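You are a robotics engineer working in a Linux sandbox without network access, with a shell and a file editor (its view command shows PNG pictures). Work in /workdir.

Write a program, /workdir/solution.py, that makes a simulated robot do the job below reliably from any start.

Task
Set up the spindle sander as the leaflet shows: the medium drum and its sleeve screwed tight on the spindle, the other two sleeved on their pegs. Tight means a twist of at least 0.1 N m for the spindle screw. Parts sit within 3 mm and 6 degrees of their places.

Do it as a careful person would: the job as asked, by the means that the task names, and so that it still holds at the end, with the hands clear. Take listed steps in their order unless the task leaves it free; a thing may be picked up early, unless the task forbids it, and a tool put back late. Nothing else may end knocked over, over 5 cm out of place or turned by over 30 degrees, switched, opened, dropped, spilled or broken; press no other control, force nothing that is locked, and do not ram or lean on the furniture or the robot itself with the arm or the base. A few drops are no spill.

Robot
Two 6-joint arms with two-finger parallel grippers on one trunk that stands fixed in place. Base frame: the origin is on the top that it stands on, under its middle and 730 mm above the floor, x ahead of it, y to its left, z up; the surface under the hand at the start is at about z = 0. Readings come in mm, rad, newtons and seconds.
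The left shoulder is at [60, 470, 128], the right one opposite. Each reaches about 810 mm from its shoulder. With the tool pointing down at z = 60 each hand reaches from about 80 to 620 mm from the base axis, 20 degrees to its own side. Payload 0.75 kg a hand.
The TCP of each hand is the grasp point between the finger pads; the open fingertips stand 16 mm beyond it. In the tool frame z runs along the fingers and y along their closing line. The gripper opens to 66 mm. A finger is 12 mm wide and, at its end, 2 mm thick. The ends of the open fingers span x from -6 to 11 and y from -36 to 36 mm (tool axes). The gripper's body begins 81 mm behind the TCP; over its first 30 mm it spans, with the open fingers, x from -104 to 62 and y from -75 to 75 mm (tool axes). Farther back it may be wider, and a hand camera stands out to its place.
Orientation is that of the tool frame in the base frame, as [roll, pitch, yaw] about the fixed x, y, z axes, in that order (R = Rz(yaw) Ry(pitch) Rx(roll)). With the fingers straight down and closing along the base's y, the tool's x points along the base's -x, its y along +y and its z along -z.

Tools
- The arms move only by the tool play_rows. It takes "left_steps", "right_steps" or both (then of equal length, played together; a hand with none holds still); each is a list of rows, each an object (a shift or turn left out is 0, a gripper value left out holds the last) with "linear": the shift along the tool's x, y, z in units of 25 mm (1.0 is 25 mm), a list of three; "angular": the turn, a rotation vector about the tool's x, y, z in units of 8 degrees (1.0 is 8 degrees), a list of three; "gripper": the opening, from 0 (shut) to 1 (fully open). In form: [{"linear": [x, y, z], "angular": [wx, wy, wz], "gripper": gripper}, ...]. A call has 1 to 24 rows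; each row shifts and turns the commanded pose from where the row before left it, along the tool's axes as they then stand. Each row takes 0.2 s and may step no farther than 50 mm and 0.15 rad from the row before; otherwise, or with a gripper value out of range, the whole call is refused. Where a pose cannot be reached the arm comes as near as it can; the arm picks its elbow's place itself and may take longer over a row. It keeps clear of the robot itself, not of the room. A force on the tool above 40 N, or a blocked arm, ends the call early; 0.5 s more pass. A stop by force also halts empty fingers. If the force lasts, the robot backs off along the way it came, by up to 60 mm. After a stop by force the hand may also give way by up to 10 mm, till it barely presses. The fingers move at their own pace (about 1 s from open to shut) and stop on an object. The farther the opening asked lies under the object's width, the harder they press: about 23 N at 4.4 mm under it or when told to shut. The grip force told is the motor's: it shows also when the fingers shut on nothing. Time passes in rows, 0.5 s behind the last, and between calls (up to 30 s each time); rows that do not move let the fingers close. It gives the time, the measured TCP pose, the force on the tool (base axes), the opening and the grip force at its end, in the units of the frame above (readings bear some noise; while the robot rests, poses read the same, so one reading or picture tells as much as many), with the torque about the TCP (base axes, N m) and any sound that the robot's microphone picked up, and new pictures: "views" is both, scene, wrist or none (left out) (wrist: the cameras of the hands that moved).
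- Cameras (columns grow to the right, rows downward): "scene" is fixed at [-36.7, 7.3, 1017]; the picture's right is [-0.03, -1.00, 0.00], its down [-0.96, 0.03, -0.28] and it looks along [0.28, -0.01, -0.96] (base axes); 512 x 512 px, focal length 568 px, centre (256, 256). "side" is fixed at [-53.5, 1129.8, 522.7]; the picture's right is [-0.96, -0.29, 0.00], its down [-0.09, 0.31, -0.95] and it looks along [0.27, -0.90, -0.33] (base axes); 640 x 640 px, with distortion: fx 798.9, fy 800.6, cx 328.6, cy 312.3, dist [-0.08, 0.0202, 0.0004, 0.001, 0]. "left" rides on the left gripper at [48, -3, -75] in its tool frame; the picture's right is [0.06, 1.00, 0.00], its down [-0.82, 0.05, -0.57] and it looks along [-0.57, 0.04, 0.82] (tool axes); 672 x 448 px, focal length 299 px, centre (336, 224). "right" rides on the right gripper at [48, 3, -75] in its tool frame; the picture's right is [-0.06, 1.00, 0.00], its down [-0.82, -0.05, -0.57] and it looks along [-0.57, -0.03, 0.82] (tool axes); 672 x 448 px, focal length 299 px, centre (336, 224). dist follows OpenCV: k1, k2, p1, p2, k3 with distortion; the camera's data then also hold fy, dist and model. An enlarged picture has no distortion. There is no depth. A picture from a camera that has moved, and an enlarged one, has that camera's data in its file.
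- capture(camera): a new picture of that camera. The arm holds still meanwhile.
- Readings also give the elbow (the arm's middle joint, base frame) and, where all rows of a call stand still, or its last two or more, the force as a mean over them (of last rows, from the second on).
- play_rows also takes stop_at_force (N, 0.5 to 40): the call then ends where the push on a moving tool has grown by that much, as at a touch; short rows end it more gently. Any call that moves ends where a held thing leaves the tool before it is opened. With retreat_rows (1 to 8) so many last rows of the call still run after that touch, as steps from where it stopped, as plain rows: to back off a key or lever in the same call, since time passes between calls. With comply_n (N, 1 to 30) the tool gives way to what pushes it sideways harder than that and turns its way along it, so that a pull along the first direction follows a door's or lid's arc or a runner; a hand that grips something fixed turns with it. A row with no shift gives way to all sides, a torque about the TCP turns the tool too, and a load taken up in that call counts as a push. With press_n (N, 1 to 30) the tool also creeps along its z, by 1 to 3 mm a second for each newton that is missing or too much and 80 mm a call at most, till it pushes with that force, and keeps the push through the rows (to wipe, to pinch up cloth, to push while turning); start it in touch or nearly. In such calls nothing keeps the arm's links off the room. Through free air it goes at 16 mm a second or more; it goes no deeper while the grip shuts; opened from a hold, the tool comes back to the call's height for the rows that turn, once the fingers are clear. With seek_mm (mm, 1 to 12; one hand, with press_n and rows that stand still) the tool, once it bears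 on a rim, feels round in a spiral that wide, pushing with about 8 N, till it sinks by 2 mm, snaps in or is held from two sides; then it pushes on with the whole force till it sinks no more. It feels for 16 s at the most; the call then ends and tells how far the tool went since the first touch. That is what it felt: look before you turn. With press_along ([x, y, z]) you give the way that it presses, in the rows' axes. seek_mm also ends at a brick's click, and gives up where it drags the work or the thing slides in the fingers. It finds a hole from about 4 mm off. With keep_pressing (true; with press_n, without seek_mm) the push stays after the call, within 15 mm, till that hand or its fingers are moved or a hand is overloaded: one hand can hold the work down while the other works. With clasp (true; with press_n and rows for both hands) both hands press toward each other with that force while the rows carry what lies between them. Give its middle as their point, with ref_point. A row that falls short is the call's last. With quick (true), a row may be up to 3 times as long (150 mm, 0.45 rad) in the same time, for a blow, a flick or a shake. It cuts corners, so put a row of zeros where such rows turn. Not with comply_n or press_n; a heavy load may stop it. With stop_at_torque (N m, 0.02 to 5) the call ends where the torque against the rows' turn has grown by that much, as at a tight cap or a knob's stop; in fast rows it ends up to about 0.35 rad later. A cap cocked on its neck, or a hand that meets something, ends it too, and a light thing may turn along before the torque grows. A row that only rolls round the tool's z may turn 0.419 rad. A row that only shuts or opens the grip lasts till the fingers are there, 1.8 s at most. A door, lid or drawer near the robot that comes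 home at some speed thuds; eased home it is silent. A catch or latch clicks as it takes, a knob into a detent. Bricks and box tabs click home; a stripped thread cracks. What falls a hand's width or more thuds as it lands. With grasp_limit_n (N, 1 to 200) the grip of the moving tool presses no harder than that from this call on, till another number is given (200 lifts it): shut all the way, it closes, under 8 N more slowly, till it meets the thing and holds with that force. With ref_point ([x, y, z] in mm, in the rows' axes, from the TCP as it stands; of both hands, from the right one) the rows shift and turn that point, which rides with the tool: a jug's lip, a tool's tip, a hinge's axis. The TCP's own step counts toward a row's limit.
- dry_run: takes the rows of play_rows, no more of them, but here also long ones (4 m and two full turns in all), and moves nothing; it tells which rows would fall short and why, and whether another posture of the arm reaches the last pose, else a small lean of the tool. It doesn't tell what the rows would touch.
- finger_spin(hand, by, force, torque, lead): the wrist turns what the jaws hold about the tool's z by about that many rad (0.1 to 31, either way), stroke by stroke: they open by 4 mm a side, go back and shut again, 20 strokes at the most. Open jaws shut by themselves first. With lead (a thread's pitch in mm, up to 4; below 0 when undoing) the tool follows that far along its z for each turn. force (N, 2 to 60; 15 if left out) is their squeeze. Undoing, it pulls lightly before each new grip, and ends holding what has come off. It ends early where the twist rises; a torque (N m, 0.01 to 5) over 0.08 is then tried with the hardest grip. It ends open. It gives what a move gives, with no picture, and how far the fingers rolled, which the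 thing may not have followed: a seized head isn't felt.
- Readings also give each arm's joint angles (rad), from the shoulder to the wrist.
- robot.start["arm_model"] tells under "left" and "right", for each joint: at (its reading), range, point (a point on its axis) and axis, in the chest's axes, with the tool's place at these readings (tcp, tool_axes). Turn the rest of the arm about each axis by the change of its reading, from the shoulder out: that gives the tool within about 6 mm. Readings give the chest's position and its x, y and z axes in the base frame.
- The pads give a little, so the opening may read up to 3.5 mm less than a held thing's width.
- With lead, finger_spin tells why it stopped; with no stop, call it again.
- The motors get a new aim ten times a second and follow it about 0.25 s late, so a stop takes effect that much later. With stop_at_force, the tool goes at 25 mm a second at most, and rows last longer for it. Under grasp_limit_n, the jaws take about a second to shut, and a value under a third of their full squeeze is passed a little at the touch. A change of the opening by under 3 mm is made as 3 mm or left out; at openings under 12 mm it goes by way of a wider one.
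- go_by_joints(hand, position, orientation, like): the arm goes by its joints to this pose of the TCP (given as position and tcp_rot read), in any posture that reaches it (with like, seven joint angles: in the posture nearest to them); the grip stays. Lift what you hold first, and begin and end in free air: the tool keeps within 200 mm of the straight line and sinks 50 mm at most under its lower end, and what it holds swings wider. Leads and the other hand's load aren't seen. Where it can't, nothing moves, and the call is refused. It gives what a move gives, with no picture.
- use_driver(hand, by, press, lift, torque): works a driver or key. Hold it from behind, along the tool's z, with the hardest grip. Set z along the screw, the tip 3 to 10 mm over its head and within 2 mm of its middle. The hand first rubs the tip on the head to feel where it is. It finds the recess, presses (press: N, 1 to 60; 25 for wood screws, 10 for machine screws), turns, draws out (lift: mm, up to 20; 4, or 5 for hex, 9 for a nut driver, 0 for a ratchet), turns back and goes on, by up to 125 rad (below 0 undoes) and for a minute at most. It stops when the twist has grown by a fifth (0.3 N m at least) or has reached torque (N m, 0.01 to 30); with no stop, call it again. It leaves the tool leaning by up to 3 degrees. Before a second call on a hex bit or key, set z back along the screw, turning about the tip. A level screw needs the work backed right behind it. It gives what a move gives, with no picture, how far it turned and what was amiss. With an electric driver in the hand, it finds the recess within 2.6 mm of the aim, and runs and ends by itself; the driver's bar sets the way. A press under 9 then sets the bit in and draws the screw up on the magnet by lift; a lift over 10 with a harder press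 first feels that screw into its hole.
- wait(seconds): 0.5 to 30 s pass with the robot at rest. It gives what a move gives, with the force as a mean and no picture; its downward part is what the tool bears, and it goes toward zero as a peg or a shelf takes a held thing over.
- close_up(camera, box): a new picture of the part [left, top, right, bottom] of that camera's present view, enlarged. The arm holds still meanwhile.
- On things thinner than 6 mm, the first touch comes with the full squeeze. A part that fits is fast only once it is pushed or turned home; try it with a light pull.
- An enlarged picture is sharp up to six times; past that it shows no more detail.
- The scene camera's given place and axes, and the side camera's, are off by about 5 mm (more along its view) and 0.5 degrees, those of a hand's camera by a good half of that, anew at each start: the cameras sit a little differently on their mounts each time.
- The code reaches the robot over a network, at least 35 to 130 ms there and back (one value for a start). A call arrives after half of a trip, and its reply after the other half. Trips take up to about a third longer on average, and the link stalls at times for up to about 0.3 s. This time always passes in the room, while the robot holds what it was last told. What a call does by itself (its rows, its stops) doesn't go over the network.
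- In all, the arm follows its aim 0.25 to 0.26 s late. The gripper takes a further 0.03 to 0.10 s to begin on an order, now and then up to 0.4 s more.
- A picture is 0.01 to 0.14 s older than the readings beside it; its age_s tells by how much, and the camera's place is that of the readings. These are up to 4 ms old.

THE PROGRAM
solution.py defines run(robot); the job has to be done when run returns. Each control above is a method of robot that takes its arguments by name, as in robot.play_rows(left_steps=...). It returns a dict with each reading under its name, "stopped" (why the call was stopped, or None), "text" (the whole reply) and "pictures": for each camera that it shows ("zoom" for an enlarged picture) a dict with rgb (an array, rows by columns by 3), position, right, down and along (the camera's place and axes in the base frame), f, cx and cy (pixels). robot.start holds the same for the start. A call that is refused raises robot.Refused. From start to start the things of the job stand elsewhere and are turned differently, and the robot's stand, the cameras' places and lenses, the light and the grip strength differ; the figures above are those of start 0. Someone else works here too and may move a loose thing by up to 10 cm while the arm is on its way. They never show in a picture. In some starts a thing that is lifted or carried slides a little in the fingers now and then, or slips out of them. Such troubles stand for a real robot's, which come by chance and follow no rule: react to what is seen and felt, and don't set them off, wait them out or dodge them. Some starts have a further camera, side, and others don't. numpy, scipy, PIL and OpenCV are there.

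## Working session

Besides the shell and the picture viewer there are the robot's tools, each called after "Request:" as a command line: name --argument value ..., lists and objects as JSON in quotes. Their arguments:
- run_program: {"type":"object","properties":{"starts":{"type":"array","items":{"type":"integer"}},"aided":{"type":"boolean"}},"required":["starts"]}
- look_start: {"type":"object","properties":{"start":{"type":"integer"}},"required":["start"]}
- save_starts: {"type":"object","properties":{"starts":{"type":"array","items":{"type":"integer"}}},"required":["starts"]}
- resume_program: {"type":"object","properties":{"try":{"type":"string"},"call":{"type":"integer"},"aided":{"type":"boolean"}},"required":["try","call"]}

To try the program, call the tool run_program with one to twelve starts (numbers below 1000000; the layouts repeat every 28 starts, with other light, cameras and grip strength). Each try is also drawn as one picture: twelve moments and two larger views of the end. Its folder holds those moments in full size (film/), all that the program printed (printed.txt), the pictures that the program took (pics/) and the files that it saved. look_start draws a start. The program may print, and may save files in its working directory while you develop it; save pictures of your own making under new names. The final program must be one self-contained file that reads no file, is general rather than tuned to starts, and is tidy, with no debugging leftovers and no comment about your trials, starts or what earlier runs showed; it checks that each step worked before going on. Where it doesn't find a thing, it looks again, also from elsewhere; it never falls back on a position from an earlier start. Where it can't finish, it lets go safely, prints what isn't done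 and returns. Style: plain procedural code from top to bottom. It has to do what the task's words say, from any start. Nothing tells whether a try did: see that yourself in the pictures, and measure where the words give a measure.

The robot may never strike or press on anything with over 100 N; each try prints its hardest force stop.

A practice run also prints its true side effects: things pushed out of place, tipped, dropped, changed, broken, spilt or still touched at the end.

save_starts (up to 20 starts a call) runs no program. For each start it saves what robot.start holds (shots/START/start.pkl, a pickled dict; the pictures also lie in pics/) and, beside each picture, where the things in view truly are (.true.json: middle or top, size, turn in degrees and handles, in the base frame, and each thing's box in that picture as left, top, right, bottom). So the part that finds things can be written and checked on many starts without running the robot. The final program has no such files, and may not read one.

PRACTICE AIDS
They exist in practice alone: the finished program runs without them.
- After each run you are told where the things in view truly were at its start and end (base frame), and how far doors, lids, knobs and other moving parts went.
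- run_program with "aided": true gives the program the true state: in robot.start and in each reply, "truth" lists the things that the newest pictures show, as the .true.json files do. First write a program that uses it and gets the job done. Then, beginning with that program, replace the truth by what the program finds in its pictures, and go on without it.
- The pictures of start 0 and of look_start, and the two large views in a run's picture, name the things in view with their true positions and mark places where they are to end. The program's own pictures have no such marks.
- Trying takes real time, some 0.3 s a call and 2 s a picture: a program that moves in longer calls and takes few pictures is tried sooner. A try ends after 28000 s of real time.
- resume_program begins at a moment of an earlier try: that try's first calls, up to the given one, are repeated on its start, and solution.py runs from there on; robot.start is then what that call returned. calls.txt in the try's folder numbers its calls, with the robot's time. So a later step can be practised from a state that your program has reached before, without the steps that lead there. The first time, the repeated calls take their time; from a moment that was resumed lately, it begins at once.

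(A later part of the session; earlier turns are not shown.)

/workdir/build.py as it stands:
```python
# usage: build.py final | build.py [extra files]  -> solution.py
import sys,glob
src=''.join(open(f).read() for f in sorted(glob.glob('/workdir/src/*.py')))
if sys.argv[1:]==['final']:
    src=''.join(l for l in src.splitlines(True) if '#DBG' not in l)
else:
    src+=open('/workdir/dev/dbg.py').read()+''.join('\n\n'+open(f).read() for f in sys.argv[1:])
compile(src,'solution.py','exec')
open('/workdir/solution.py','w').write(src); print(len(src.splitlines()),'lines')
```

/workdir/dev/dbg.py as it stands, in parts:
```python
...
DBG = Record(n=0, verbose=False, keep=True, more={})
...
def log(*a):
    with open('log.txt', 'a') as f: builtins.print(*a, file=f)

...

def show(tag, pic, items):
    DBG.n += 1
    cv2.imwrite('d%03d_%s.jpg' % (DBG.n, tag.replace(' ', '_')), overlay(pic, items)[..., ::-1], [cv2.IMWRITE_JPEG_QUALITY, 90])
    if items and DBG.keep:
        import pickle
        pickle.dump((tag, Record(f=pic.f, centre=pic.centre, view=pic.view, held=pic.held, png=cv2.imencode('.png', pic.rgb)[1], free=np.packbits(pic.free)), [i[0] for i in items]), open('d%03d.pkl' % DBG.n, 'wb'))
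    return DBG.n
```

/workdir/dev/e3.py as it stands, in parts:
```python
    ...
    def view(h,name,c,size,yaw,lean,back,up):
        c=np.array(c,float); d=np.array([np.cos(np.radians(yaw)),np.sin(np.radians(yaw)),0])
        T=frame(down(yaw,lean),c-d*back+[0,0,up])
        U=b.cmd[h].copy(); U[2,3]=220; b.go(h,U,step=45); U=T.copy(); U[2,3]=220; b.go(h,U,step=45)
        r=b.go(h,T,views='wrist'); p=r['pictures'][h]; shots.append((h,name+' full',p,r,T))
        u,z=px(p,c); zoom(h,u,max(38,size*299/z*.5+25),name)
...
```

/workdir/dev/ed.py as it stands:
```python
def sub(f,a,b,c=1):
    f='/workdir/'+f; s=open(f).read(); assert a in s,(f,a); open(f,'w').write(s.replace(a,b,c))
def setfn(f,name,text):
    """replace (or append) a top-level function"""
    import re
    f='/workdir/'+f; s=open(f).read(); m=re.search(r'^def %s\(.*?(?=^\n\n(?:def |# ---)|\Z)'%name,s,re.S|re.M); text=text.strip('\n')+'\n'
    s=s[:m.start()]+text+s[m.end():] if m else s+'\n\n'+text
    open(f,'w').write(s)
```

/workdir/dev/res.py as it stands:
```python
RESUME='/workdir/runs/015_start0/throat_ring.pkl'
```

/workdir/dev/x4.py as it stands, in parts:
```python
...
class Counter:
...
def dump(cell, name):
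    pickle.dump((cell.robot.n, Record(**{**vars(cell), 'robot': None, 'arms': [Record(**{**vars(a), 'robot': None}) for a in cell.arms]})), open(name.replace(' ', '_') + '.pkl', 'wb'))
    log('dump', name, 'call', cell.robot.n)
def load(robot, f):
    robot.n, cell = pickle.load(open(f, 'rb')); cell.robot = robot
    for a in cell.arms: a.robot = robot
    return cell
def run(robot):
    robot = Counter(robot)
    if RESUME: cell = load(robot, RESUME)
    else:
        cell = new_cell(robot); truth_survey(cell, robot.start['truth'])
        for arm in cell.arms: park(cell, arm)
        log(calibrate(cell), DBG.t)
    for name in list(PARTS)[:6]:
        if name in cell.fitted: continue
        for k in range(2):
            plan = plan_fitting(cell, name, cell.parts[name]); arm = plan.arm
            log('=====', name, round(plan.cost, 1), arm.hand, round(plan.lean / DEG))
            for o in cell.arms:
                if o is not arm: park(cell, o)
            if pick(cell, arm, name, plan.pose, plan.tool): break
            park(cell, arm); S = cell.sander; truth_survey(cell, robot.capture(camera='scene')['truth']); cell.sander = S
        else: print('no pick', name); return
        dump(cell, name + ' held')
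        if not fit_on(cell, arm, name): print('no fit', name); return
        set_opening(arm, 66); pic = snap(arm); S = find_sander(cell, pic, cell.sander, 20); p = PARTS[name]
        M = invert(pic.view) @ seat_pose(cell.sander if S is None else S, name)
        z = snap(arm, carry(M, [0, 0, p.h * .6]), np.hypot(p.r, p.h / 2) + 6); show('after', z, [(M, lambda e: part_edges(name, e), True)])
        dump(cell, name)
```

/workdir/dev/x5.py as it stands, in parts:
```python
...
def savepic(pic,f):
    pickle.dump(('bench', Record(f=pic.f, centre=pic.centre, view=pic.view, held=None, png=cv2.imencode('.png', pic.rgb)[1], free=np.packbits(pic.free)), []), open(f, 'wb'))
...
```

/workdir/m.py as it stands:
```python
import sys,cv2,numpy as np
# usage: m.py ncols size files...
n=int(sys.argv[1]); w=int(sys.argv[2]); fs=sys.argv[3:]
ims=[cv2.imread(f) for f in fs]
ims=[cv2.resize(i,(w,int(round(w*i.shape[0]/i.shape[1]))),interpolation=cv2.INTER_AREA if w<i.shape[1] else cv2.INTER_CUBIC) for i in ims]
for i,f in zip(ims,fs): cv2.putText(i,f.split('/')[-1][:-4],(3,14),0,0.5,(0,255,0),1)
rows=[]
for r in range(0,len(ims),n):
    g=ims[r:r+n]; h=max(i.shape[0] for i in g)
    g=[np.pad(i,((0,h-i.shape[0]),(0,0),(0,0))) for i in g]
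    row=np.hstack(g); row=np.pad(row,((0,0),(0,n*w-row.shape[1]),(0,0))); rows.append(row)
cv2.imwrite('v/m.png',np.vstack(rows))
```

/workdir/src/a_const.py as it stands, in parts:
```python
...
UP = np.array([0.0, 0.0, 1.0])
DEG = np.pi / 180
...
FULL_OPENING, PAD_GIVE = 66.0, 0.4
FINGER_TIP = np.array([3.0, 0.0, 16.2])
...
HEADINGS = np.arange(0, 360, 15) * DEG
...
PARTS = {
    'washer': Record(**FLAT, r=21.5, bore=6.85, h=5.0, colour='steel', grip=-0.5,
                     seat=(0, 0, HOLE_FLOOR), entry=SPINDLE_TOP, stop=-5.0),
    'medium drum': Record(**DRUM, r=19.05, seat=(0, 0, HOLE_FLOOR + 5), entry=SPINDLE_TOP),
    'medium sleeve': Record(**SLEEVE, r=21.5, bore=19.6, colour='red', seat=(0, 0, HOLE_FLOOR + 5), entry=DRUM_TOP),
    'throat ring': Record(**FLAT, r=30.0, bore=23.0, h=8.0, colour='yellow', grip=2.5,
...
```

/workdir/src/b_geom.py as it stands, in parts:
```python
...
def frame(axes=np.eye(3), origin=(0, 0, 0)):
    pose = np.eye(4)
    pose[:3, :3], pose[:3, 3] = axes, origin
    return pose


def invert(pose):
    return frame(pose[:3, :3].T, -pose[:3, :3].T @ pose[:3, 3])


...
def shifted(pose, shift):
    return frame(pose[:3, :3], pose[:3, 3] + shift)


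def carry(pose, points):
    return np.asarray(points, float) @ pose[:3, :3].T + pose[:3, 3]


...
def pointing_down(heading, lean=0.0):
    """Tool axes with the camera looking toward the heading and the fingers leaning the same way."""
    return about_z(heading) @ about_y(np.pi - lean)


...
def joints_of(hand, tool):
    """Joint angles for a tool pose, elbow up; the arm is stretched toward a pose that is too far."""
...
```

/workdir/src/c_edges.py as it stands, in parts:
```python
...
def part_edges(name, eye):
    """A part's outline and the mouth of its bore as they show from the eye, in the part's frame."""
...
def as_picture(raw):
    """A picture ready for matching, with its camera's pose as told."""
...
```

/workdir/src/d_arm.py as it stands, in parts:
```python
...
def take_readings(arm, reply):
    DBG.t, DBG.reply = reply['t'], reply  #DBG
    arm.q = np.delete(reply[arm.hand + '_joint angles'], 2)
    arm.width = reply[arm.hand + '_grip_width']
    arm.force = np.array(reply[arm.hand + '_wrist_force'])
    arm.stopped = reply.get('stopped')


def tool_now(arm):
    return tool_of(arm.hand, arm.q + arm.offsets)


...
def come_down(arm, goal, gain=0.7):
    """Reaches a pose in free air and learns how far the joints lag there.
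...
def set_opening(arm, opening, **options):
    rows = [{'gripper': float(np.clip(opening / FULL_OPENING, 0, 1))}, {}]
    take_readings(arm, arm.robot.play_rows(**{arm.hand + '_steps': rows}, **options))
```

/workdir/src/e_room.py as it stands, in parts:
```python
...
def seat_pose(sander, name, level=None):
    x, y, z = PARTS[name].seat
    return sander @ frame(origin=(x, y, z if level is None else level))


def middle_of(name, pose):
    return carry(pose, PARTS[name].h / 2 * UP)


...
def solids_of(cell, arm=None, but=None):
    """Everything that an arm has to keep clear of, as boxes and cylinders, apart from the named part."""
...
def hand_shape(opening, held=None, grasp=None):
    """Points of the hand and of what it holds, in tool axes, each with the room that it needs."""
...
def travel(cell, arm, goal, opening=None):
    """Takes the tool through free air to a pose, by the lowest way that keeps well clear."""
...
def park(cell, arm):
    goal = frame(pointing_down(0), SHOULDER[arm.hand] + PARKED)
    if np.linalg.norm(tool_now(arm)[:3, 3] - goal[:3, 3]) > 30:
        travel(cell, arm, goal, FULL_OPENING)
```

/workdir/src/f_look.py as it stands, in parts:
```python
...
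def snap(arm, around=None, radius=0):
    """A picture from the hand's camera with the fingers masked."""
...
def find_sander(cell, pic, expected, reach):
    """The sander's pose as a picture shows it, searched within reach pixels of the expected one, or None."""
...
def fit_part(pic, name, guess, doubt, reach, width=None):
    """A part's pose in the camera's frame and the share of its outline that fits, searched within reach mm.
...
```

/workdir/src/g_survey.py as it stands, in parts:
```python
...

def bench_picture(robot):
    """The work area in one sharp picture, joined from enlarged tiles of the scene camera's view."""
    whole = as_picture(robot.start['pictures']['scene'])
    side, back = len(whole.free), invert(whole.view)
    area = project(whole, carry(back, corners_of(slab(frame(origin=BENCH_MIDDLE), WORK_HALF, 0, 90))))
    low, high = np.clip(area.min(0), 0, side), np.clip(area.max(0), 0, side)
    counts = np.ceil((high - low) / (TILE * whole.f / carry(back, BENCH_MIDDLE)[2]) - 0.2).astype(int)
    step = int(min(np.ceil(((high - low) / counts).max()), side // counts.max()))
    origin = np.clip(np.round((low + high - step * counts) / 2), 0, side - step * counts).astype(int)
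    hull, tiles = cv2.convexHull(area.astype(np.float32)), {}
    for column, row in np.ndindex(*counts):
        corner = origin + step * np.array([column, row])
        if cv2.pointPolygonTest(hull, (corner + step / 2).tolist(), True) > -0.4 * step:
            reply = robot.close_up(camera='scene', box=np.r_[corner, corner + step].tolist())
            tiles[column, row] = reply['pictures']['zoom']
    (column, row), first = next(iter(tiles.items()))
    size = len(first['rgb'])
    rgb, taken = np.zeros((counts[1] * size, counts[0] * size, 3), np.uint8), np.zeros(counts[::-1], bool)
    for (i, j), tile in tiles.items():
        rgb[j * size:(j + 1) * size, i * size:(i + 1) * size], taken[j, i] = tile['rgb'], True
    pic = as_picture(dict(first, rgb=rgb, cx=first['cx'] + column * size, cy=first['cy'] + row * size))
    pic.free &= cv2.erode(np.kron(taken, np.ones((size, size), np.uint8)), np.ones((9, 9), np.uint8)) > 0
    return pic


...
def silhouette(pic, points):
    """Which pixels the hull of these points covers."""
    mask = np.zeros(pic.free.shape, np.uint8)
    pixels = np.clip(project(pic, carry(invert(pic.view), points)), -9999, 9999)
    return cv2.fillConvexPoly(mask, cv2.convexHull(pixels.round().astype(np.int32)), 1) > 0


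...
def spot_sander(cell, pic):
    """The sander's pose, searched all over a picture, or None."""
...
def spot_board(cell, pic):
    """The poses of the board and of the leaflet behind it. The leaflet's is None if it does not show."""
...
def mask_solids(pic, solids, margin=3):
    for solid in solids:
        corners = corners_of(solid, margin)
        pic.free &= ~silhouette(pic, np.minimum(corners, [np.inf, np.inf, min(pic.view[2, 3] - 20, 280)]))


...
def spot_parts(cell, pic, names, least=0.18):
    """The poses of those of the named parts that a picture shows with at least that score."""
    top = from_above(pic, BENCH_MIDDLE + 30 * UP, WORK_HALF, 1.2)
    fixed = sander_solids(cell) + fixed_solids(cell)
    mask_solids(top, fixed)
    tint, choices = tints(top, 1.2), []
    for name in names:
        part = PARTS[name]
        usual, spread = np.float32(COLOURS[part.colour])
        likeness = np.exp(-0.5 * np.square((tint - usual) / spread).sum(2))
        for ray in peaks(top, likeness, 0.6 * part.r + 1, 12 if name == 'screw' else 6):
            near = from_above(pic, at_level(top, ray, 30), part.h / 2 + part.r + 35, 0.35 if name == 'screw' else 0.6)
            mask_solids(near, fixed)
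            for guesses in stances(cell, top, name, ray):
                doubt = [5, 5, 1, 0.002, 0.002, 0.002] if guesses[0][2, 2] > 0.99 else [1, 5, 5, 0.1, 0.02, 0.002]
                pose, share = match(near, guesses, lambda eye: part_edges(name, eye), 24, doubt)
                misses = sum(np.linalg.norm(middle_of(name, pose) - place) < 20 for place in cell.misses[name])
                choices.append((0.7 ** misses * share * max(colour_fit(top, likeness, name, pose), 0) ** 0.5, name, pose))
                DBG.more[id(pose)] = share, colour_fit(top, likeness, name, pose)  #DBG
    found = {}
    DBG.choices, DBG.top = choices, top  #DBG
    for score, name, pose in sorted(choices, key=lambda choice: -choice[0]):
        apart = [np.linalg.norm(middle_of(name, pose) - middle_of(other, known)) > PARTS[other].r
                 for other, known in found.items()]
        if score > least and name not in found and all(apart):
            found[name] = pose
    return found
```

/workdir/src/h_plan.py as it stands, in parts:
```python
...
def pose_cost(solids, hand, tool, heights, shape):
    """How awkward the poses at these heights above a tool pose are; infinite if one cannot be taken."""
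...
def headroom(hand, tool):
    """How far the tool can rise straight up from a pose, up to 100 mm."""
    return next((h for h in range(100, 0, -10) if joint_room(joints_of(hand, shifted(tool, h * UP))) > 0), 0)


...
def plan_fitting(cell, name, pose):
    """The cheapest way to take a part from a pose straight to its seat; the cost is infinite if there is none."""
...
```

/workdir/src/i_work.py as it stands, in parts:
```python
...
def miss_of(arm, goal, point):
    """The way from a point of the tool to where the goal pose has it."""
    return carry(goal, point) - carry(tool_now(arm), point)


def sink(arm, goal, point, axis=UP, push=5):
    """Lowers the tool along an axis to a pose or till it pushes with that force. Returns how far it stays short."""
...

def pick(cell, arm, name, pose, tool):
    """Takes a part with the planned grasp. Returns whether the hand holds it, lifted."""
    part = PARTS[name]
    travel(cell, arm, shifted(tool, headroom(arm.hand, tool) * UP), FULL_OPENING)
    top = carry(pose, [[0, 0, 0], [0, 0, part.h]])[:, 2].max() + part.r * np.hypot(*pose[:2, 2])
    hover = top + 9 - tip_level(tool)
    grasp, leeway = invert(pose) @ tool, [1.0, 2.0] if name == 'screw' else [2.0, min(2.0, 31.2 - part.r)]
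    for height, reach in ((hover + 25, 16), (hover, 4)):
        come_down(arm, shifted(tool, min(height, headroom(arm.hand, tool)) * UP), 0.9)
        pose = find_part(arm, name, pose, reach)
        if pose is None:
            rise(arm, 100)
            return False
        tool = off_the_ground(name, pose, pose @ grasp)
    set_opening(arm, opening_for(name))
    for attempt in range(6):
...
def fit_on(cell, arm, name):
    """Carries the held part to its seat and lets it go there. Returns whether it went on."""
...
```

View /workdir/v/m.png

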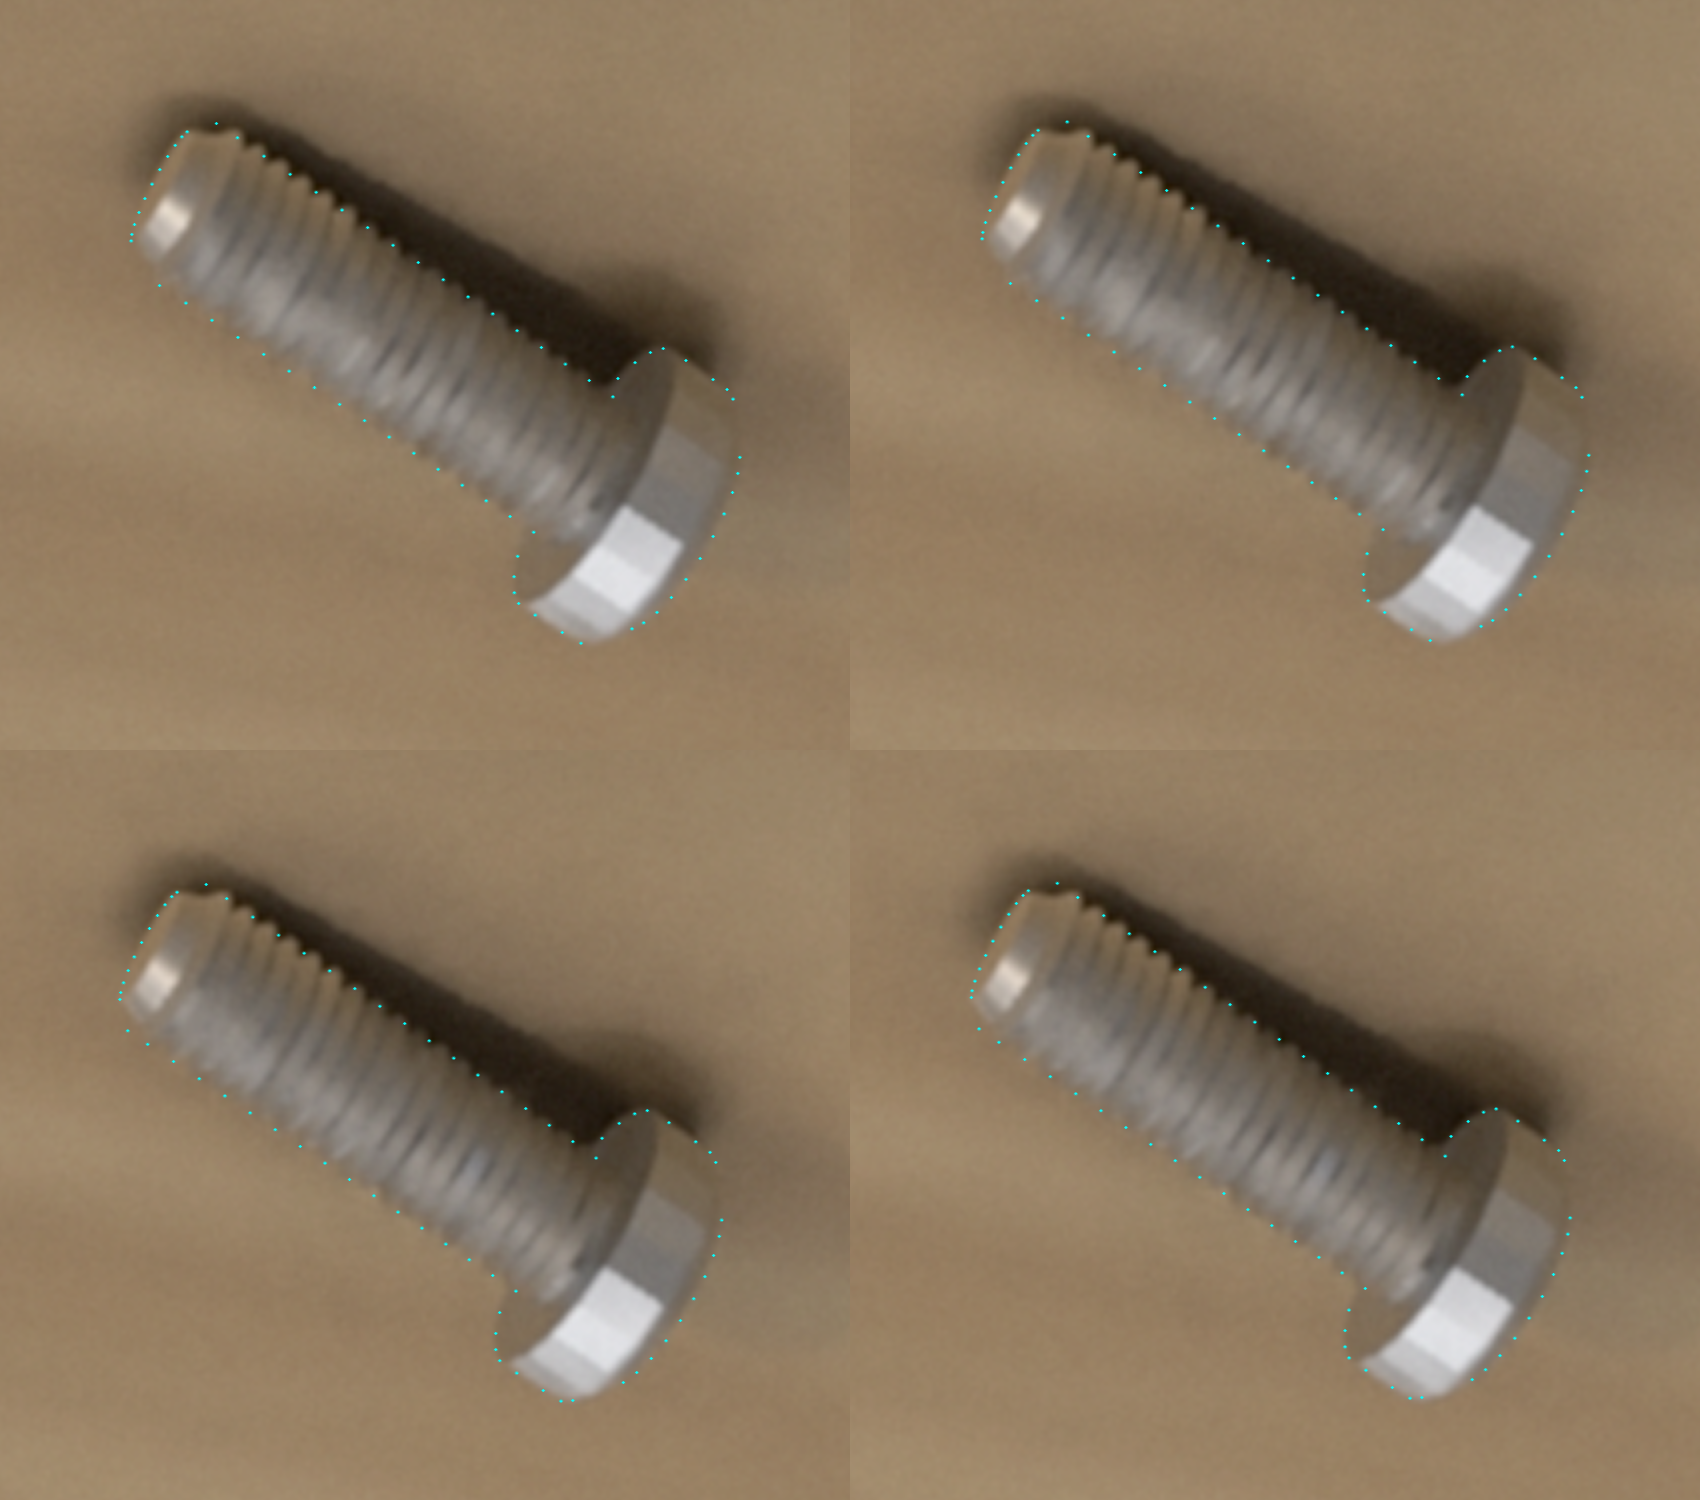

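```bash
cd /workdir && python3 - <<'E'
exec(open('/workdir/dev/ed.py').read())
sub('src/g_survey.py',"""    mask_solids(top, fixed)
    tint""","""    mask_solids(top, fixed)
    for arm in cell.arms:
        if tool_now(arm)[2, 3] < pic.view[2, 3] - 300:
            top.free &= ~silhouette(top, carry(tool_now(arm), 1.1 * hand_shape(FULL_OPENING)[:, :3]))
    tint""")
setfn('src/g_survey.py','loose_names','''
def loose_names(cell):
    return [name for name in PARTS if name not in cell.fitted and all(arm.held != name for arm in cell.arms)]
''')
setfn('src/g_survey.py','survey','''
def survey(cell):
    """Parks the arms and maps the bench anew. Returns whether the sander and the board are known."""
    for arm in cell.arms:
        park(cell, arm)
    pic = bench_picture(cell.robot)
    savepic(pic, 'bench%d.pkl' % DBG.t)  #DBG
    pic.view = shifted(pic.view, cell.scene_shift)
    sander = spot_sander(cell, pic)
    if sander is not None and not (cell.mapped and np.abs(carry(invert(cell.sander) @ sander, [[0, 0, 0], [99, 0, 0]])
                                                          - [[0, 0, 0], [99, 0, 0]]).max() < 7):
        log('sander at', sander[:3, 3], sander[:2, 2] / DEG)  #DBG
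        cell.sander = sander
    if sander is not None and not cell.mapped:
        board, cell.leaflet = spot_board(cell, pic)
        if board is not None:
            cell.board, cell.mapped = board, True
    if cell.mapped:
        cell.parts = spot_parts(cell, pic, loose_names(cell))
        log('survey', DBG.t, *['%s %s' % (n, np.r_[middle_of(n, p), p[2, 2] * 100].round()) for n, p in cell.parts.items()])  #DBG
    return cell.mapped
''')
sub('src/i_work.py','def pick(cell','''def shift_of(name, old, new):
    """How far a part's ends have moved between two poses."""
    ends = [[0, 0, 0], [0, 0, max(PARTS[name].h, PARTS[name].r)]]
    a, b = carry(old, ends), carry(new, ends)
    return min(np.linalg.norm(a - other, axis=1).max() for other in ([b, b[::-1]] if PARTS[name].h > 30 else [b]))


def look_over(cell, arm, name):
    """Updates the map from a hand's camera. Returns how far things round the named part stood off it, or None."""
    seen = spot_parts(cell, snap(arm), loose_names(cell), 0.45)
    part, expected = PARTS[name], seen.pop(name, cell.parts[name])
    middle = carry(invert(tool_now(arm) @ arm.mount), middle_of(name, expected))
    pic = snap(arm, middle, np.hypot(part.r, part.h / 2) + 45)
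    seen.update(spot_parts(cell, pic, [name], 0.25))
    log('  over', show('over', pic, [(invert(pic.view) @ seen.get(name, expected), lambda e: part_edges(name, e), True)]), np.sort([c[0] for c in DBG.choices])[::-1][:3], {n: round(shift_of(n, cell.parts[n], p)) for n, p in seen.items() if n in cell.parts})  #DBG
    shifts = [shift_of(other, cell.parts[other], pose) if other in cell.parts else np.inf for other, pose in seen.items()
              if np.linalg.norm(pose[:3, 3] - expected[:3, 3]) < 130]
    cell.parts.update(seen)
    return max(shifts) if name in seen else None


def approach(cell, name):
    """Brings a hand over a part. Returns the plan for it, or None if the part is not where the map has it."""
    for attempt in range(4):
        plan = plan_fitting(cell, name, cell.parts[name])
        log('plan', name, round(plan.cost, 1), plan.arm.hand, round(plan.lean / DEG), DBG.t)  #DBG
        for other in cell.arms:
            if other is not plan.arm:
                park(cell, other)
        travel(cell, plan.arm, shifted(plan.tool, headroom(plan.arm.hand, plan.tool) * UP), FULL_OPENING)
        shift = look_over(cell, plan.arm, name)
        if shift is None:
            return None
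        if shift < 5:
            break
    return plan


def pick(cell''')
sub('src/i_work.py',"""    travel(cell, arm, shifted(tool, headroom(arm.hand, tool) * UP), FULL_OPENING)
    top =""","    top =")
sub('src/i_work.py',"((hover + 25, 16), (hover, 4))","((hover + 25, 9), (hover, 4))")
setfn('src/i_work.py','tighten','''
def tighten(cell):
    """Turns the screw in from above. Returns whether it is tight."""
    solids, shape = solids_of(cell, but='screw'), hand_shape(20)
    choices = []
    for arm in cell.arms:
        for heading in HEADINGS:
            tool = seat_pose(cell.sander, 'screw') @ frame(pointing_down(heading), (0, 0, 20 + 16.2 + 1))
            choices.append((pose_cost(solids, arm.hand, tool, (0, 20, 45), shape) + abs(joints_of(arm.hand, tool)[5]), arm, tool))
    cost, arm, tool = min(choices, key=lambda choice: choice[0])
    log('===== tighten', arm.hand, round(cost, 1))  #DBG
    for other in cell.arms:
        if other is not arm:
            park(cell, other)
    grasp, sander, axis = invert(cell.sander) @ tool, cell.sander, cell.sander[:3, 2]
    travel(cell, arm, shifted(tool, 60 * axis), 40)
    for height, reach in ((40, 24), (28, 4), (28, 0)):
        come_down(arm, shifted(sander @ grasp, height * axis), 0.9)
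        sander = find_sander(cell, snap(arm), sander, reach)
    guess = invert(tool_now(arm) @ arm.mount) @ seat_pose(sander, 'screw', 66)
    pic = snap(arm, carry(guess, [0, 0, 15]), 30)
    pose, share = fit_part(pic, 'screw', guess, [1, 1, 6, 0.05, 0.05, 0.001], 8)
    screw = invert(sander) @ pic.view @ pose
    log(' screw', show('screw', pic, [(pose, lambda e: part_edges('screw', e), True)]), share, screw[:3, 3], screw[:2, 2] / DEG)  #DBG
    level = screw[2, 3] - PARTS['screw'].seat[2]
    set_opening(arm, 22)
    log(sink(arm, shifted(sander @ grasp, (level - 1) * axis), FINGER_TIP * UP, axis), miss_of(arm, shifted(sander @ grasp, (level - 1) * axis), FINGER_TIP * UP))
    for k in range(5):
        reply = cell.robot.finger_spin(hand=arm.hand, by=31, force=15, torque=0.15, lead=1.0)
        take_readings(arm, reply)
        log(reply['text'][:900], [k for k in reply], (invert(sander) @ tool_now(arm))[:3, 3], arm.q - arm.aim + arm.trim)
        show('spin', snap(arm), [])
        if reply['stopped']:
            break
    return True
''')
sub('dev/dbg.py',"def show(","""def savepic(pic, f):
    import pickle
    pickle.dump(('bench', Record(f=pic.f, centre=pic.centre, view=pic.view, held=None, png=cv2.imencode('.png', pic.rgb)[1], free=np.packbits(pic.free)), []), open(f, 'wb'))


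def show(""")
s=open('/workdir/dev/x4.py').read()
open('/workdir/dev/x6.py','w').write(s[:s.index('def run(')]+'''def run(robot):
    robot = Counter(robot); cell = load(robot, RESUME); DBG.t=robot.start['t']
    cell.parts={n:p for n,p in cell.parts.items() if p is not None}; cell.leaflet=None; cell.misses={n:[] for n in PARTS}; cell.scene_shift=np.zeros(3); cell.mapped=False
    S=cell.sander; log('====='); survey(cell); cell.sander=S
    name='screw'
    plan=approach(cell,name); arm=plan.arm
    if not pick(cell, arm, name, plan.pose, plan.tool): print('no pick'); return
    dump(cell, name + ' held')
    if not fit_on(cell, arm, name): print('no fit', name); return
    dump(cell, name)
    tighten(cell)
''')
E
echo "RESUME='/workdir/runs/016_start0/clamp_disc.pkl'" > dev/res.py; python3 build.py dev/res.py dev/x6.py
```

```text
1505 lines
```

Request:
resume_program --try "016_start0" --call 234

```text
start 0: the program crashed; ended at 380 s after 2 calls; force stops 0; side effects: none; picture: runs/018_start0/film.png
truly, at the start (base frame, mm): spindle sander middle [281.0, -39.0, 82.0], turned -89.0 degrees; bottom washer middle [354.0, 155.0, 23.0], turned -89.0 degrees; medium rubber drum middle [425.0, -25.0, 47.0], turned 12.0 degrees; medium sanding sleeve middle [309.0, 324.0, 47.0], turned -42.0 degrees; small rubber drum middle [164.0, -151.0, 47.0], turned 176.0 degrees; small sanding sleeve middle [293.0, -229.0, 47.0], turned 69.0 degrees; large rubber drum middle [180.0, -250.0, 47.0], turned 97.0 degrees; large sanding sleeve middle [416.0, -250.0, 47.0], turned -121.0 degrees; throat ring middle [347.0, 240.0, 26.0], turned -89.0 degrees; clamp disc middle [267.0, -320.0, 17.0], turned 31.0 degrees; spindle screw middle [266.0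, 268.0, 16.0], turned 11.0 degrees; spindle sander board middle [321.0, -36.0, 12.0], turned -89.0 degrees; electric cross screwdriver middle [424.0, -374.0, 171.0], turned -89.0 degrees; way bar (green end pushed in: it drives in; red: o middle [420.0, -374.0, 120.0], slid to 5.0 (shut -5.0, open 5.0); electric cross screwdriver shaft middle [425.0, -374.0, 67.0], turned to -0.0 degrees (shut 0.0, open 360.0); tool block middle [425.0, -374.0, 47.0], turned -89.0 degrees
truly, at the end (base frame, mm): spindle sander middle [281.0, -39.0, 82.0], turned -89.0 degrees; bottom washer middle [280.0, 9.0, 77.0], turned -61.0 degrees; medium rubber drum middle [281.0, 9.0, 114.0], turned 59.0 degrees; medium sanding sleeve middle [281.0, 9.0, 114.0], turned -76.0 degrees; small rubber drum middle [164.0, -151.0, 47.0], turned 176.0 degrees; small sanding sleeve middle [293.0, -229.0, 47.0], turned 69.0 degrees; large rubber drum middle [180.0, -250.0, 47.0], turned 97.0 degrees; large sanding sleeve middle [416.0, -250.0, 47.0], turned -121.0 degrees; throat ring middle [280.0, 9.0, 78.0], turned -106.0 degrees; clamp disc middle [281.0, 9.0, 154.0], turned -61.0 degrees; spindle screw middle [266.0, 268.0, 16.0], turned 11.0 degrees; electric cross screwdriver middle [424.0, -373.0, 171.0], turned -90.0 degrees; way bar (green end pushed in: it drives in; red: o middle [420.0, -374.0, 120.0], slid to 5.0 (shut -5.0, open 5.0); electric cross screwdriver shaft middle [425.0, -374.0, 67.0], turned to 0.4 degrees (shut 0.0, open 360.0); tool block middle [425.0, -374.0, 47.0], turned -89.0 degrees
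truly, parts that move: way bar (green end pushed in: it drives in; red: o slides from -5 (shut) to 5 (open) mm: 5 at the start, 5 to 5 on the way, 5 at the end; electric cross screwdriver shaft turns from 0 (shut) to 360 (open) degrees: -0 at the start, -0 to 0.5 on the way, 0.4 at the end
Traceback (most recent call last):
  File "solution.py", line 1498, in run
    S=cell.sander; log('====='); survey(cell); cell.sander=S
                                 ~~~~~~^^^^^^
  File "solution.py", line 1108, in survey
    pic = bench_picture(cell.robot)
  File "solution.py", line 896, in bench_picture
    whole = as_picture(robot.start['pictures']['scene'])
                       ~~~~~~~~~~~~~~~~~~~~~~~^^^^^^^^^
KeyError: 'scene'
```

```bash
cd /workdir && ./lg
```

```text
=====
travel right 0 0 2.2 [26. 184.]
```

```bash
cd /workdir && python3 - <<'E'
exec(open('/workdir/dev/ed.py').read())
sub('src/g_survey.py',"def bench_picture(robot):","def bench_picture(robot, whole):")
sub('src/g_survey.py',"    whole = as_picture(robot.start['pictures']['scene'])\n","")
sub('src/g_survey.py',"bench_picture(cell.robot)","bench_picture(cell.robot, cell.camera)")
sub('dev/x6.py',"    S=cell.sander;","    cell.camera=as_picture(robot.capture(camera='scene')['pictures']['scene']); S=cell.sander;")
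E
python3 build.py dev/res.py dev/x6.py
```

```text
1504 lines
```

Request:
resume_program --try "016_start0" --call 234

```text
start 0: the program ran to its end; ended at 782 s after 73 calls; force stops 0; side effects: none; picture: runs/019_start0/film.png
truly, at the start (base frame, mm): spindle sander middle [281.0, -39.0, 82.0], turned -89.0 degrees; bottom washer middle [354.0, 155.0, 23.0], turned -89.0 degrees; medium rubber drum middle [425.0, -25.0, 47.0], turned 12.0 degrees; medium sanding sleeve middle [309.0, 324.0, 47.0], turned -42.0 degrees; small rubber drum middle [164.0, -151.0, 47.0], turned 176.0 degrees; small sanding sleeve middle [293.0, -229.0, 47.0], turned 69.0 degrees; large rubber drum middle [180.0, -250.0, 47.0], turned 97.0 degrees; large sanding sleeve middle [416.0, -250.0, 47.0], turned -121.0 degrees; throat ring middle [347.0, 240.0, 26.0], turned -89.0 degrees; clamp disc middle [267.0, -320.0, 17.0], turned 31.0 degrees; spindle screw middle [266.0, 268.0, 16.0], turned 11.0 degrees; spindle sander board middle [321.0, -36.0, 12.0], turned -89.0 degrees; electric cross screwdriver middle [424.0, -374.0, 171.0], turned -89.0 degrees; way bar (green end pushed in: it drives in; red: o middle [420.0, -374.0, 120.0], slid to 5.0 (shut -5.0, open 5.0); electric cross screwdriver shaft middle [425.0, -374.0, 67.0], turned to -0.0 degrees (shut 0.0, open 360.0); tool block middle [425.0, -374.0, 47.0], turned -89.0 degrees
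truly, at the end (base frame, mm): spindle sander middle [281.0, -39.0, 82.0], turned -89.0 degrees; medium rubber drum middle [281.0, 8.0, 114.0], turned 176.0 degrees; medium sanding sleeve middle [281.0, 8.0, 114.0], turned -15.0 degrees; small rubber drum middle [164.0, -151.0, 47.0], turned 176.0 degrees; small sanding sleeve middle [293.0, -229.0, 47.0], turned 69.0 degrees; large rubber drum middle [180.0, -250.0, 47.0], turned 97.0 degrees; large sanding sleeve middle [416.0, -250.0, 47.0], turned -121.0 degrees; throat ring middle [280.0, 9.0, 78.0], turned -106.0 degrees; clamp disc middle [281.0, 8.0, 154.0], turned 26.0 degrees; spindle screw middle [280.0, 9.0, 155.0], turned -104.0 degrees; spindle sander board middle [321.0, -36.0, 12.0], turned -89.0 degrees; electric cross screwdriver middle [424.0, -373.0, 171.0], turned -89.0 degrees; way bar (green end pushed in: it drives in; red: o middle [420.0, -374.0, 120.0], slid to 5.0 (shut -5.0, open 5.0); spindle sander leaflet middle [600.0, 18.0, 133.0], turned -91.0 degrees; electric cross screwdriver shaft middle [425.0, -374.0, 67.0], turned to 0.1 degrees (shut 0.0, open 360.0); tool block middle [425.0, -374.0, 47.0], turned -89.0 degrees
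truly, parts that move: way bar (green end pushed in: it drives in; red: o slides from -5 (shut) to 5 (open) mm: 5 at the start, 5 to 5 on the way, 5 at the end; electric cross screwdriver shaft turns from 0 (shut) to 360 (open) degrees: -0 at the start, -0 to 0.4 on the way, 0.1 at the end
```

```bash
cd /workdir && ./lg
```

```text
=====
travel right 0 0 2.2 [26. 184.]
sander [1. 0.55 0.53]
sander at [283.34 5.46 82.] [1.21 0.43]
board 0.88
leaflet 1.0
survey 379.7 small sleeve [295. -234. 47. 100.] large drum [181. -255. 47. 100.] small drum [166. -155. 47. 100.] large sleeve [418. -255. 47. 100.] screw [265. 261. 17. 15.]
plan screw 3.8 left -50 379.7
travel left 0 0 63.8 [277. 89.]
 over 1 [0.56 0.18] {'screw': 7}
plan screw 3.5 left -50 392.0
travel left 0 0 66.8 [89. 92.]
 over 2 [0.46 0.14 0.12] {'screw': 1}
 part screw 3 0.66 [267.41 266.37 16.3] [-0.67 -0.37 -0.21] [-0.32 -0.93 0.17]
 part screw 4 0.73 [267.74 266.82 16.02] [0.33 0.45 -0.28] [-0.32 -0.93 0.17]
 pick miss [0.72 0.38] 1.2
 sink -2.5 2.9 [-0.9 -0.9 2.3]
 sink -1.3 1.9 [0.2 -0.3 1.1]
 sink -0.3 0.4 [-1.8 0.2 5.9]
 at grasp [0.74 -0.8 -0.43] [-1.8 0.2 5.9] 405.4
 width -1.3000000000000007 22.8
dump screw held call 266
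 held screw 5 0.81 [0.89 -0.44 3.51] [-0.52 -0.08 -0.] y -0.25
travel left 0 1 10.0 [95. 35.]
 sander 6 1.0 108 [-0.49 0.62 -0.5] [-0.21 0.05 -0.03]
 sander 7 1.0 107 [-0.12 0.28 -0.36] [0.11 0.04 -0.12]
 sander 8 1.0 111 [0.09 -0.19 0.57] [-0.09 0.03 0.08]
 hover [-1.92 -0.12 3.53] [0.01 -0.13] [1.3 -0.1 1.3]
 sander 9 1.0 107 [-0.17 -0.33 0.18] [-0.04 -0.03 -0.02]
 hover [1.14 -0.23 5.7] [0.02 -0.05] [1.2 0.2 1.5]
 changed 0.79 3.7
 held screw 10 0.71 [-0.5 0.11 -1.6] [0.1 0.66 0.] y -0.19
 sander 11 1.0 109 [-0.01 0.45 -0.49] [-0.01 0.01 0.02]
 hover [-0.31 -0.59 2.31] [-0.34 0.69] [0.2 -0.4 0.3]
 sink -2.5 0.8 [-0.2 -0.6 1.3]
 sink -1.5 -0.3 [1.9 -1.1 0.9]
 sander 12 1.0 113 [0.15 -0.52 0.26] [-0.06 0.03 -0.01]
 entered [0.12 1.25 -6.38] [0.11 0.63] [1.9 -1.1 0.9]
 sink -1.3 -1.1 [0.3 -1. 1.3]
 down -1.1 [-0.2 0.95 13.03] [0.19 0.71] [0.3 -1. 1.3]
dump screw call 286
===== tighten left 5.8
travel left 0 1 2.8 [27. 59.]
 sander 13 0.98 97 [0.08 0.47 0.24] [0.01 -0.03 -0.]
 sander 14 0.97 95 [0.29 0.32 0.11] [0.05 -0.02 0.05]
 sander 15 0.98 97 [0.49 -0.83 0.56] [-0.08 -0.04 0.01]
 screw 16 0.6169230769230769 [0.52 1.18 61.63] [-0.1 -2.26]
 sink -2.5 1.9 [3.2 -7.9 1.3]
 sink -1.5 -0.6 [3. -7.1 1.7]
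-0.6364693245731791 [0.17 -2.45 0.64]
t: 516.3
left_position: [280.1, 10.3, 166.8]
left_tcp_rot: [-3.136, -0.019, -0.573]
left_wrist_force: [1.4, -2.2, -0.3]
left_mean force: [1.03, -1.75, -0.26]
left_torque: [-0.03, -0.02, 0.06]
left_grip_width: 37.4
left_gripper_force: 0.1
left_joint angles: [1.129, 0.548, 0.0, 0.979, -0.016, 1.6, -2.587]
left_elbow: [148.0, 282.9, 353.0]
right_position: [233.9, -471.7, 326.8]
right_tcp_rot: [3.129, 0.026, -3.096]
right_wrist_force: [-0.6, 0.2, 0.1]
right_mean force: [0.21, 0.23, 0.22]
right_torque: [0.03, 0.04, -0.02]
right_grip_width: 65.9
right_gripper_force: 0.0
right_joint angles: [-0.024, -0.56, 0.0, 1.745, 0.014, 1.932, -0.066]
right_elbow: [-49.1, -467.0, 414.0]
chest position: [0.1, -0.1, 128.0]
chest axes: [[1.0, 0.0, 0.0], [0.0, 1.0, 0.0], [0.0, 0.0, 1.0]]
fingers rolled: 10.437
strokes: 7 ['stopped', 'text', 't', 'left_position', 'left_tcp_rot', 'left_wrist_force', 'left_mean force', 'left_torque', 'left_grip_width', 'left_gripper_force', 'left_joint angles', 'left_elbow', 'right_position', 'right_tcp_rot', 'right_wrist_force', 'right_mean force', 'right_torque', 'right_grip_width', 'right_gripper_force', 'right_joint angles', 'right_elbow', 'chest position', 'chest axes', 'fingers rolled', 'strokes', 'pictures'] [-1.62 -1.51 84.35] [0. -0.03 0.11 -0. -0.09 -2.63]
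t: 575.8
left_position: [282.2, 10.2, 171.2]
left_tcp_rot: [-3.13, -0.017, -0.696]
left_wrist_force: [-2.6, 4.2, -1.8]
left_mean force: [-1.69, 2.88, -1.25]
left_torque: [-0.04, -0.03, 0.01]
left_grip_width: 51.1
left_gripper_force: 0.0
left_joint angles: [1.127, 0.557, 0.0, 0.948, -0.019, 1.627, -2.712]
left_elbow: [150.0, 281.1, 351.0]
right_position: [233.8, -471.7, 326.8]
right_tcp_rot: [3.129, 0.026, -3.096]
right_wrist_force: [-0.2, -0.3, 0.2]
right_mean force: [0.04, 0.11, -0.04]
right_torque: [-0.02, -0.04, -0.03]
right_grip_width: 65.9
right_gripper_force: 0.1
right_joint angles: [-0.024, -0.56, 0.0, 1.745, 0.014, 1.932, -0.066]
right_elbow: [-49.1, -467.0, 414.0]
chest position: [0.1, -0.1, 128.0]
chest axes: [[1.0, 0.0, 0.0], [0.0, 1.0, 0.0], [0.0, 0.0, 1.0]]
fingers rolled: 7.871
strokes: 6 ['stopped', 'text', 't', 'left_position', 'left_tcp_rot', 'left_wrist_force', 'left_mean force', 'left_torque', 'left_grip_width', 'left_gripper_force', 'left_joint angles', 'left_elbow', 'right_position', 'right_tcp_rot', 'right_wrist_force', 'right_mean force', 'right_torque', 'right_grip_width', 'right_gripper_force', 'right_joint angles', 'right_elbow', 'chest position', 'chest axes', 'fingers rolled', 'strokes', 'pictures'] [-1.71 0.25 89.04] [-0. -0.03 0.08 -0. -0.07 -2.75]
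t: 641.1
left_position: [280.3, 9.6, 153.0]
left_tcp_rot: [-3.13, -0.014, -1.045]
left_wrist_force: [1.3, -2.3, -0.4]
left_mean force: [1.53, -2.85, 0.88]
left_torque: [-0.02, 0.0, 0.03]
left_grip_width: 65.9
left_gripper_force: 0.1
left_joint angles: [1.131, 0.552, 0.0, 1.019, -0.014, 1.559, -3.056]
left_elbow: [149.0, 281.9, 352.0]
right_position: [233.8, -471.7, 326.8]
right_tcp_rot: [3.129, 0.026, -3.096]
right_wrist_force: [0.4, 0.3, -0.3]
right_mean force: [0.17, 0.24, 0.05]
right_torque: [0.0, 0.0, 0.01]
right_grip_width: 65.9
right_gripper_force: 0.0
right_joint angles: [-0.024, -0.56, 0.0, 1.745, 0.014, 1.932, -0.066]
right_elbow: [-49.1, -467.0, 414.0]
chest position: [0.1, -0.1, 128.0]
chest axes: [[1.0, 0.0, 0.0], [0.0, 1.0, 0.0], [0.0, 0.0, 1.0]]
fingers rolled: 3.334
strokes: 4 ['stopped', 'text', 't', 'left_position', 'left_tcp_rot', 'left_wrist_force', 'left_mean force', 'left_torque', 'left_grip_width', 'left_gripper_force', 'left_joint angles', 'left_elbow', 'right_position', 'right_tcp_rot', 'right_wrist_force', 'right_mean force', 'right_torque', 'right_grip_width', 'right_gripper_force', 'right_joint angles', 'right_elbow', 'chest position', 'chest axes', 'fingers rolled', 'strokes', 'pictures'] [-0.52 -2.6 70.31] [0. -0.03 0.15 0. -0.13 -3.1]
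t: 707.5
left_position: [280.2, 10.4, 139.9]
left_tcp_rot: [-3.124, -0.016, -0.838]
left_wrist_force: [0.4, -2.0, -1.2]
left_mean force: [0.39, -1.08, -0.28]
left_torque: [0.07, -0.07, 0.05]
left_grip_width: 65.9
left_gripper_force: 0.1
left_joint angles: [1.133, 0.552, 0.0, 1.063, -0.023, 1.517, -2.845]
left_elbow: [148.0, 281.8, 352.3]
right_position: [233.8, -471.7, 326.8]
right_tcp_rot: [3.129, 0.026, -3.096]
right_wrist_force: [-0.1, -0.3, -0.1]
right_mean force: [-0.17, -0.13, 0.0]
right_torque: [0.0, 0.03, -0.01]
right_grip_width: 65.9
right_gripper_force: 0.0
right_joint angles: [-0.024, -0.56, 0.0, 1.745, 0.014, 1.932, -0.066]
right_elbow: [-49.1, -467.0, 414.0]
chest position: [0.1, -0.1, 128.0]
chest axes: [[1.0, 0.0, 0.0], [0.0, 1.0, 0.0], [0.0, 0.0, 1.0]]
fingers rolled: 1.449
strokes: 3 ['stopped', 'text', 't', 'left_position', 'left_tcp_rot', 'left_wrist_force', 'left_mean force', 'left_torque', 'left_grip_width', 'left_gripper_force', 'left_joint angles', 'left_elbow', 'right_position', 'right_tcp_rot', 'right_wrist_force', 'right_mean force', 'right_torque', 'right_grip_width', 'right_gripper_force', 'right_joint angles', 'right_elbow', 'chest position', 'chest axes', 'fingers rolled', 'strokes', 'pictures'] [-1.5 -2.25 57.12] [0.01 -0.03 0.19 -0.01 -0.18 -2.89]
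t: 781.8
left_position: [281.7, 8.6, 137.3]
left_tcp_rot: [-3.124, -0.03, -0.665]
left_wrist_force: [1.0, -1.0, 0.1]
left_mean force: [0.72, -2.39, 1.57]
left_torque: [-0.05, -0.01, 0.04]
left_grip_width: 65.9
left_gripper_force: 0.1
left_joint angles: [1.134, 0.555, 0.0, 1.065, -0.028, 1.503, -2.672]
left_elbow: [147.8, 280.8, 351.8]
right_position: [233.8, -471.7, 326.8]
right_tcp_rot: [3.129, 0.026, -3.094]
right_wrist_force: [-0.6, 0.1, -0.1]
right_mean force: [-0.04, 0.16, 0.04]
right_torque: [-0.01, -0.02, -0.01]
right_grip_width: 65.9
right_gripper_force: 0.0
right_joint angles: [-0.024, -0.56, 0.0, 1.745, 0.014, 1.932, -0.066]
right_elbow: [-49.1, -467.0, 414.0]
chest position: [0.1, -0.1, 128.0]
chest axes: [[1.0, 0.0, 0.0], [0.0, 1.0, 0.0], [0.0, 0.0, 1.0]]
fingers rolled: 9.826
strokes: 5 ['stopped', 'text', 't', 'left_position', 'left_tcp_rot', 'left_wrist_force', 'left_mean force', 'left_torque', 'left_grip_width', 'left_gripper_force', 'left_joint angles', 'left_elbow', 'right_position', 'right_tcp_rot', 'right_wrist_force', 'right_mean force', 'right_torque', 'right_grip_width', 'right_gripper_force', 'right_joint angles', 'right_elbow', 'chest position', 'chest axes', 'fingers rolled', 'strokes', 'pictures'] [0.48 -0.81 55.03] [0.01 -0.03 0.19 -0.01 -0.19 -2.71]
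```

```bash
cd /workdir && ls runs/019_start0/*.jpg | tr '\n' ' '; python3 m.py 3 600 runs/019_start0/d005_held.jpg runs/019_start0/d010_held.jpg runs/019_start0/d012_sander.jpg runs/019_start0/d016_screw.jpg runs/019_start0/d017_spin.jpg runs/019_start0/d018_spin.jpg
```

```text
runs/019_start0/d001_over.jpg runs/019_start0/d002_over.jpg runs/019_start0/d003_part.jpg runs/019_start0/d004_part.jpg runs/019_start0/d005_held.jpg runs/019_start0/d006_sander.jpg runs/019_start0/d007_sander.jpg runs/019_start0/d008_sander.jpg runs/019_start0/d009_sander.jpg runs/019_start0/d010_held.jpg runs/019_start0/d011_sander.jpg runs/019_start0/d012_sander.jpg runs/019_start0/d013_sander.jpg runs/019_start0/d014_sander.jpg runs/019_start0/d015_sander.jpg runs/019_start0/d016_screw.jpg runs/019_start0/d017_spin.jpg runs/019_start0/d018_spin.jpg runs/019_start0/d019_spin.jpg runs/019_start0/d020_spin.jpg runs/019_start0/d021_spin.jpg 
```

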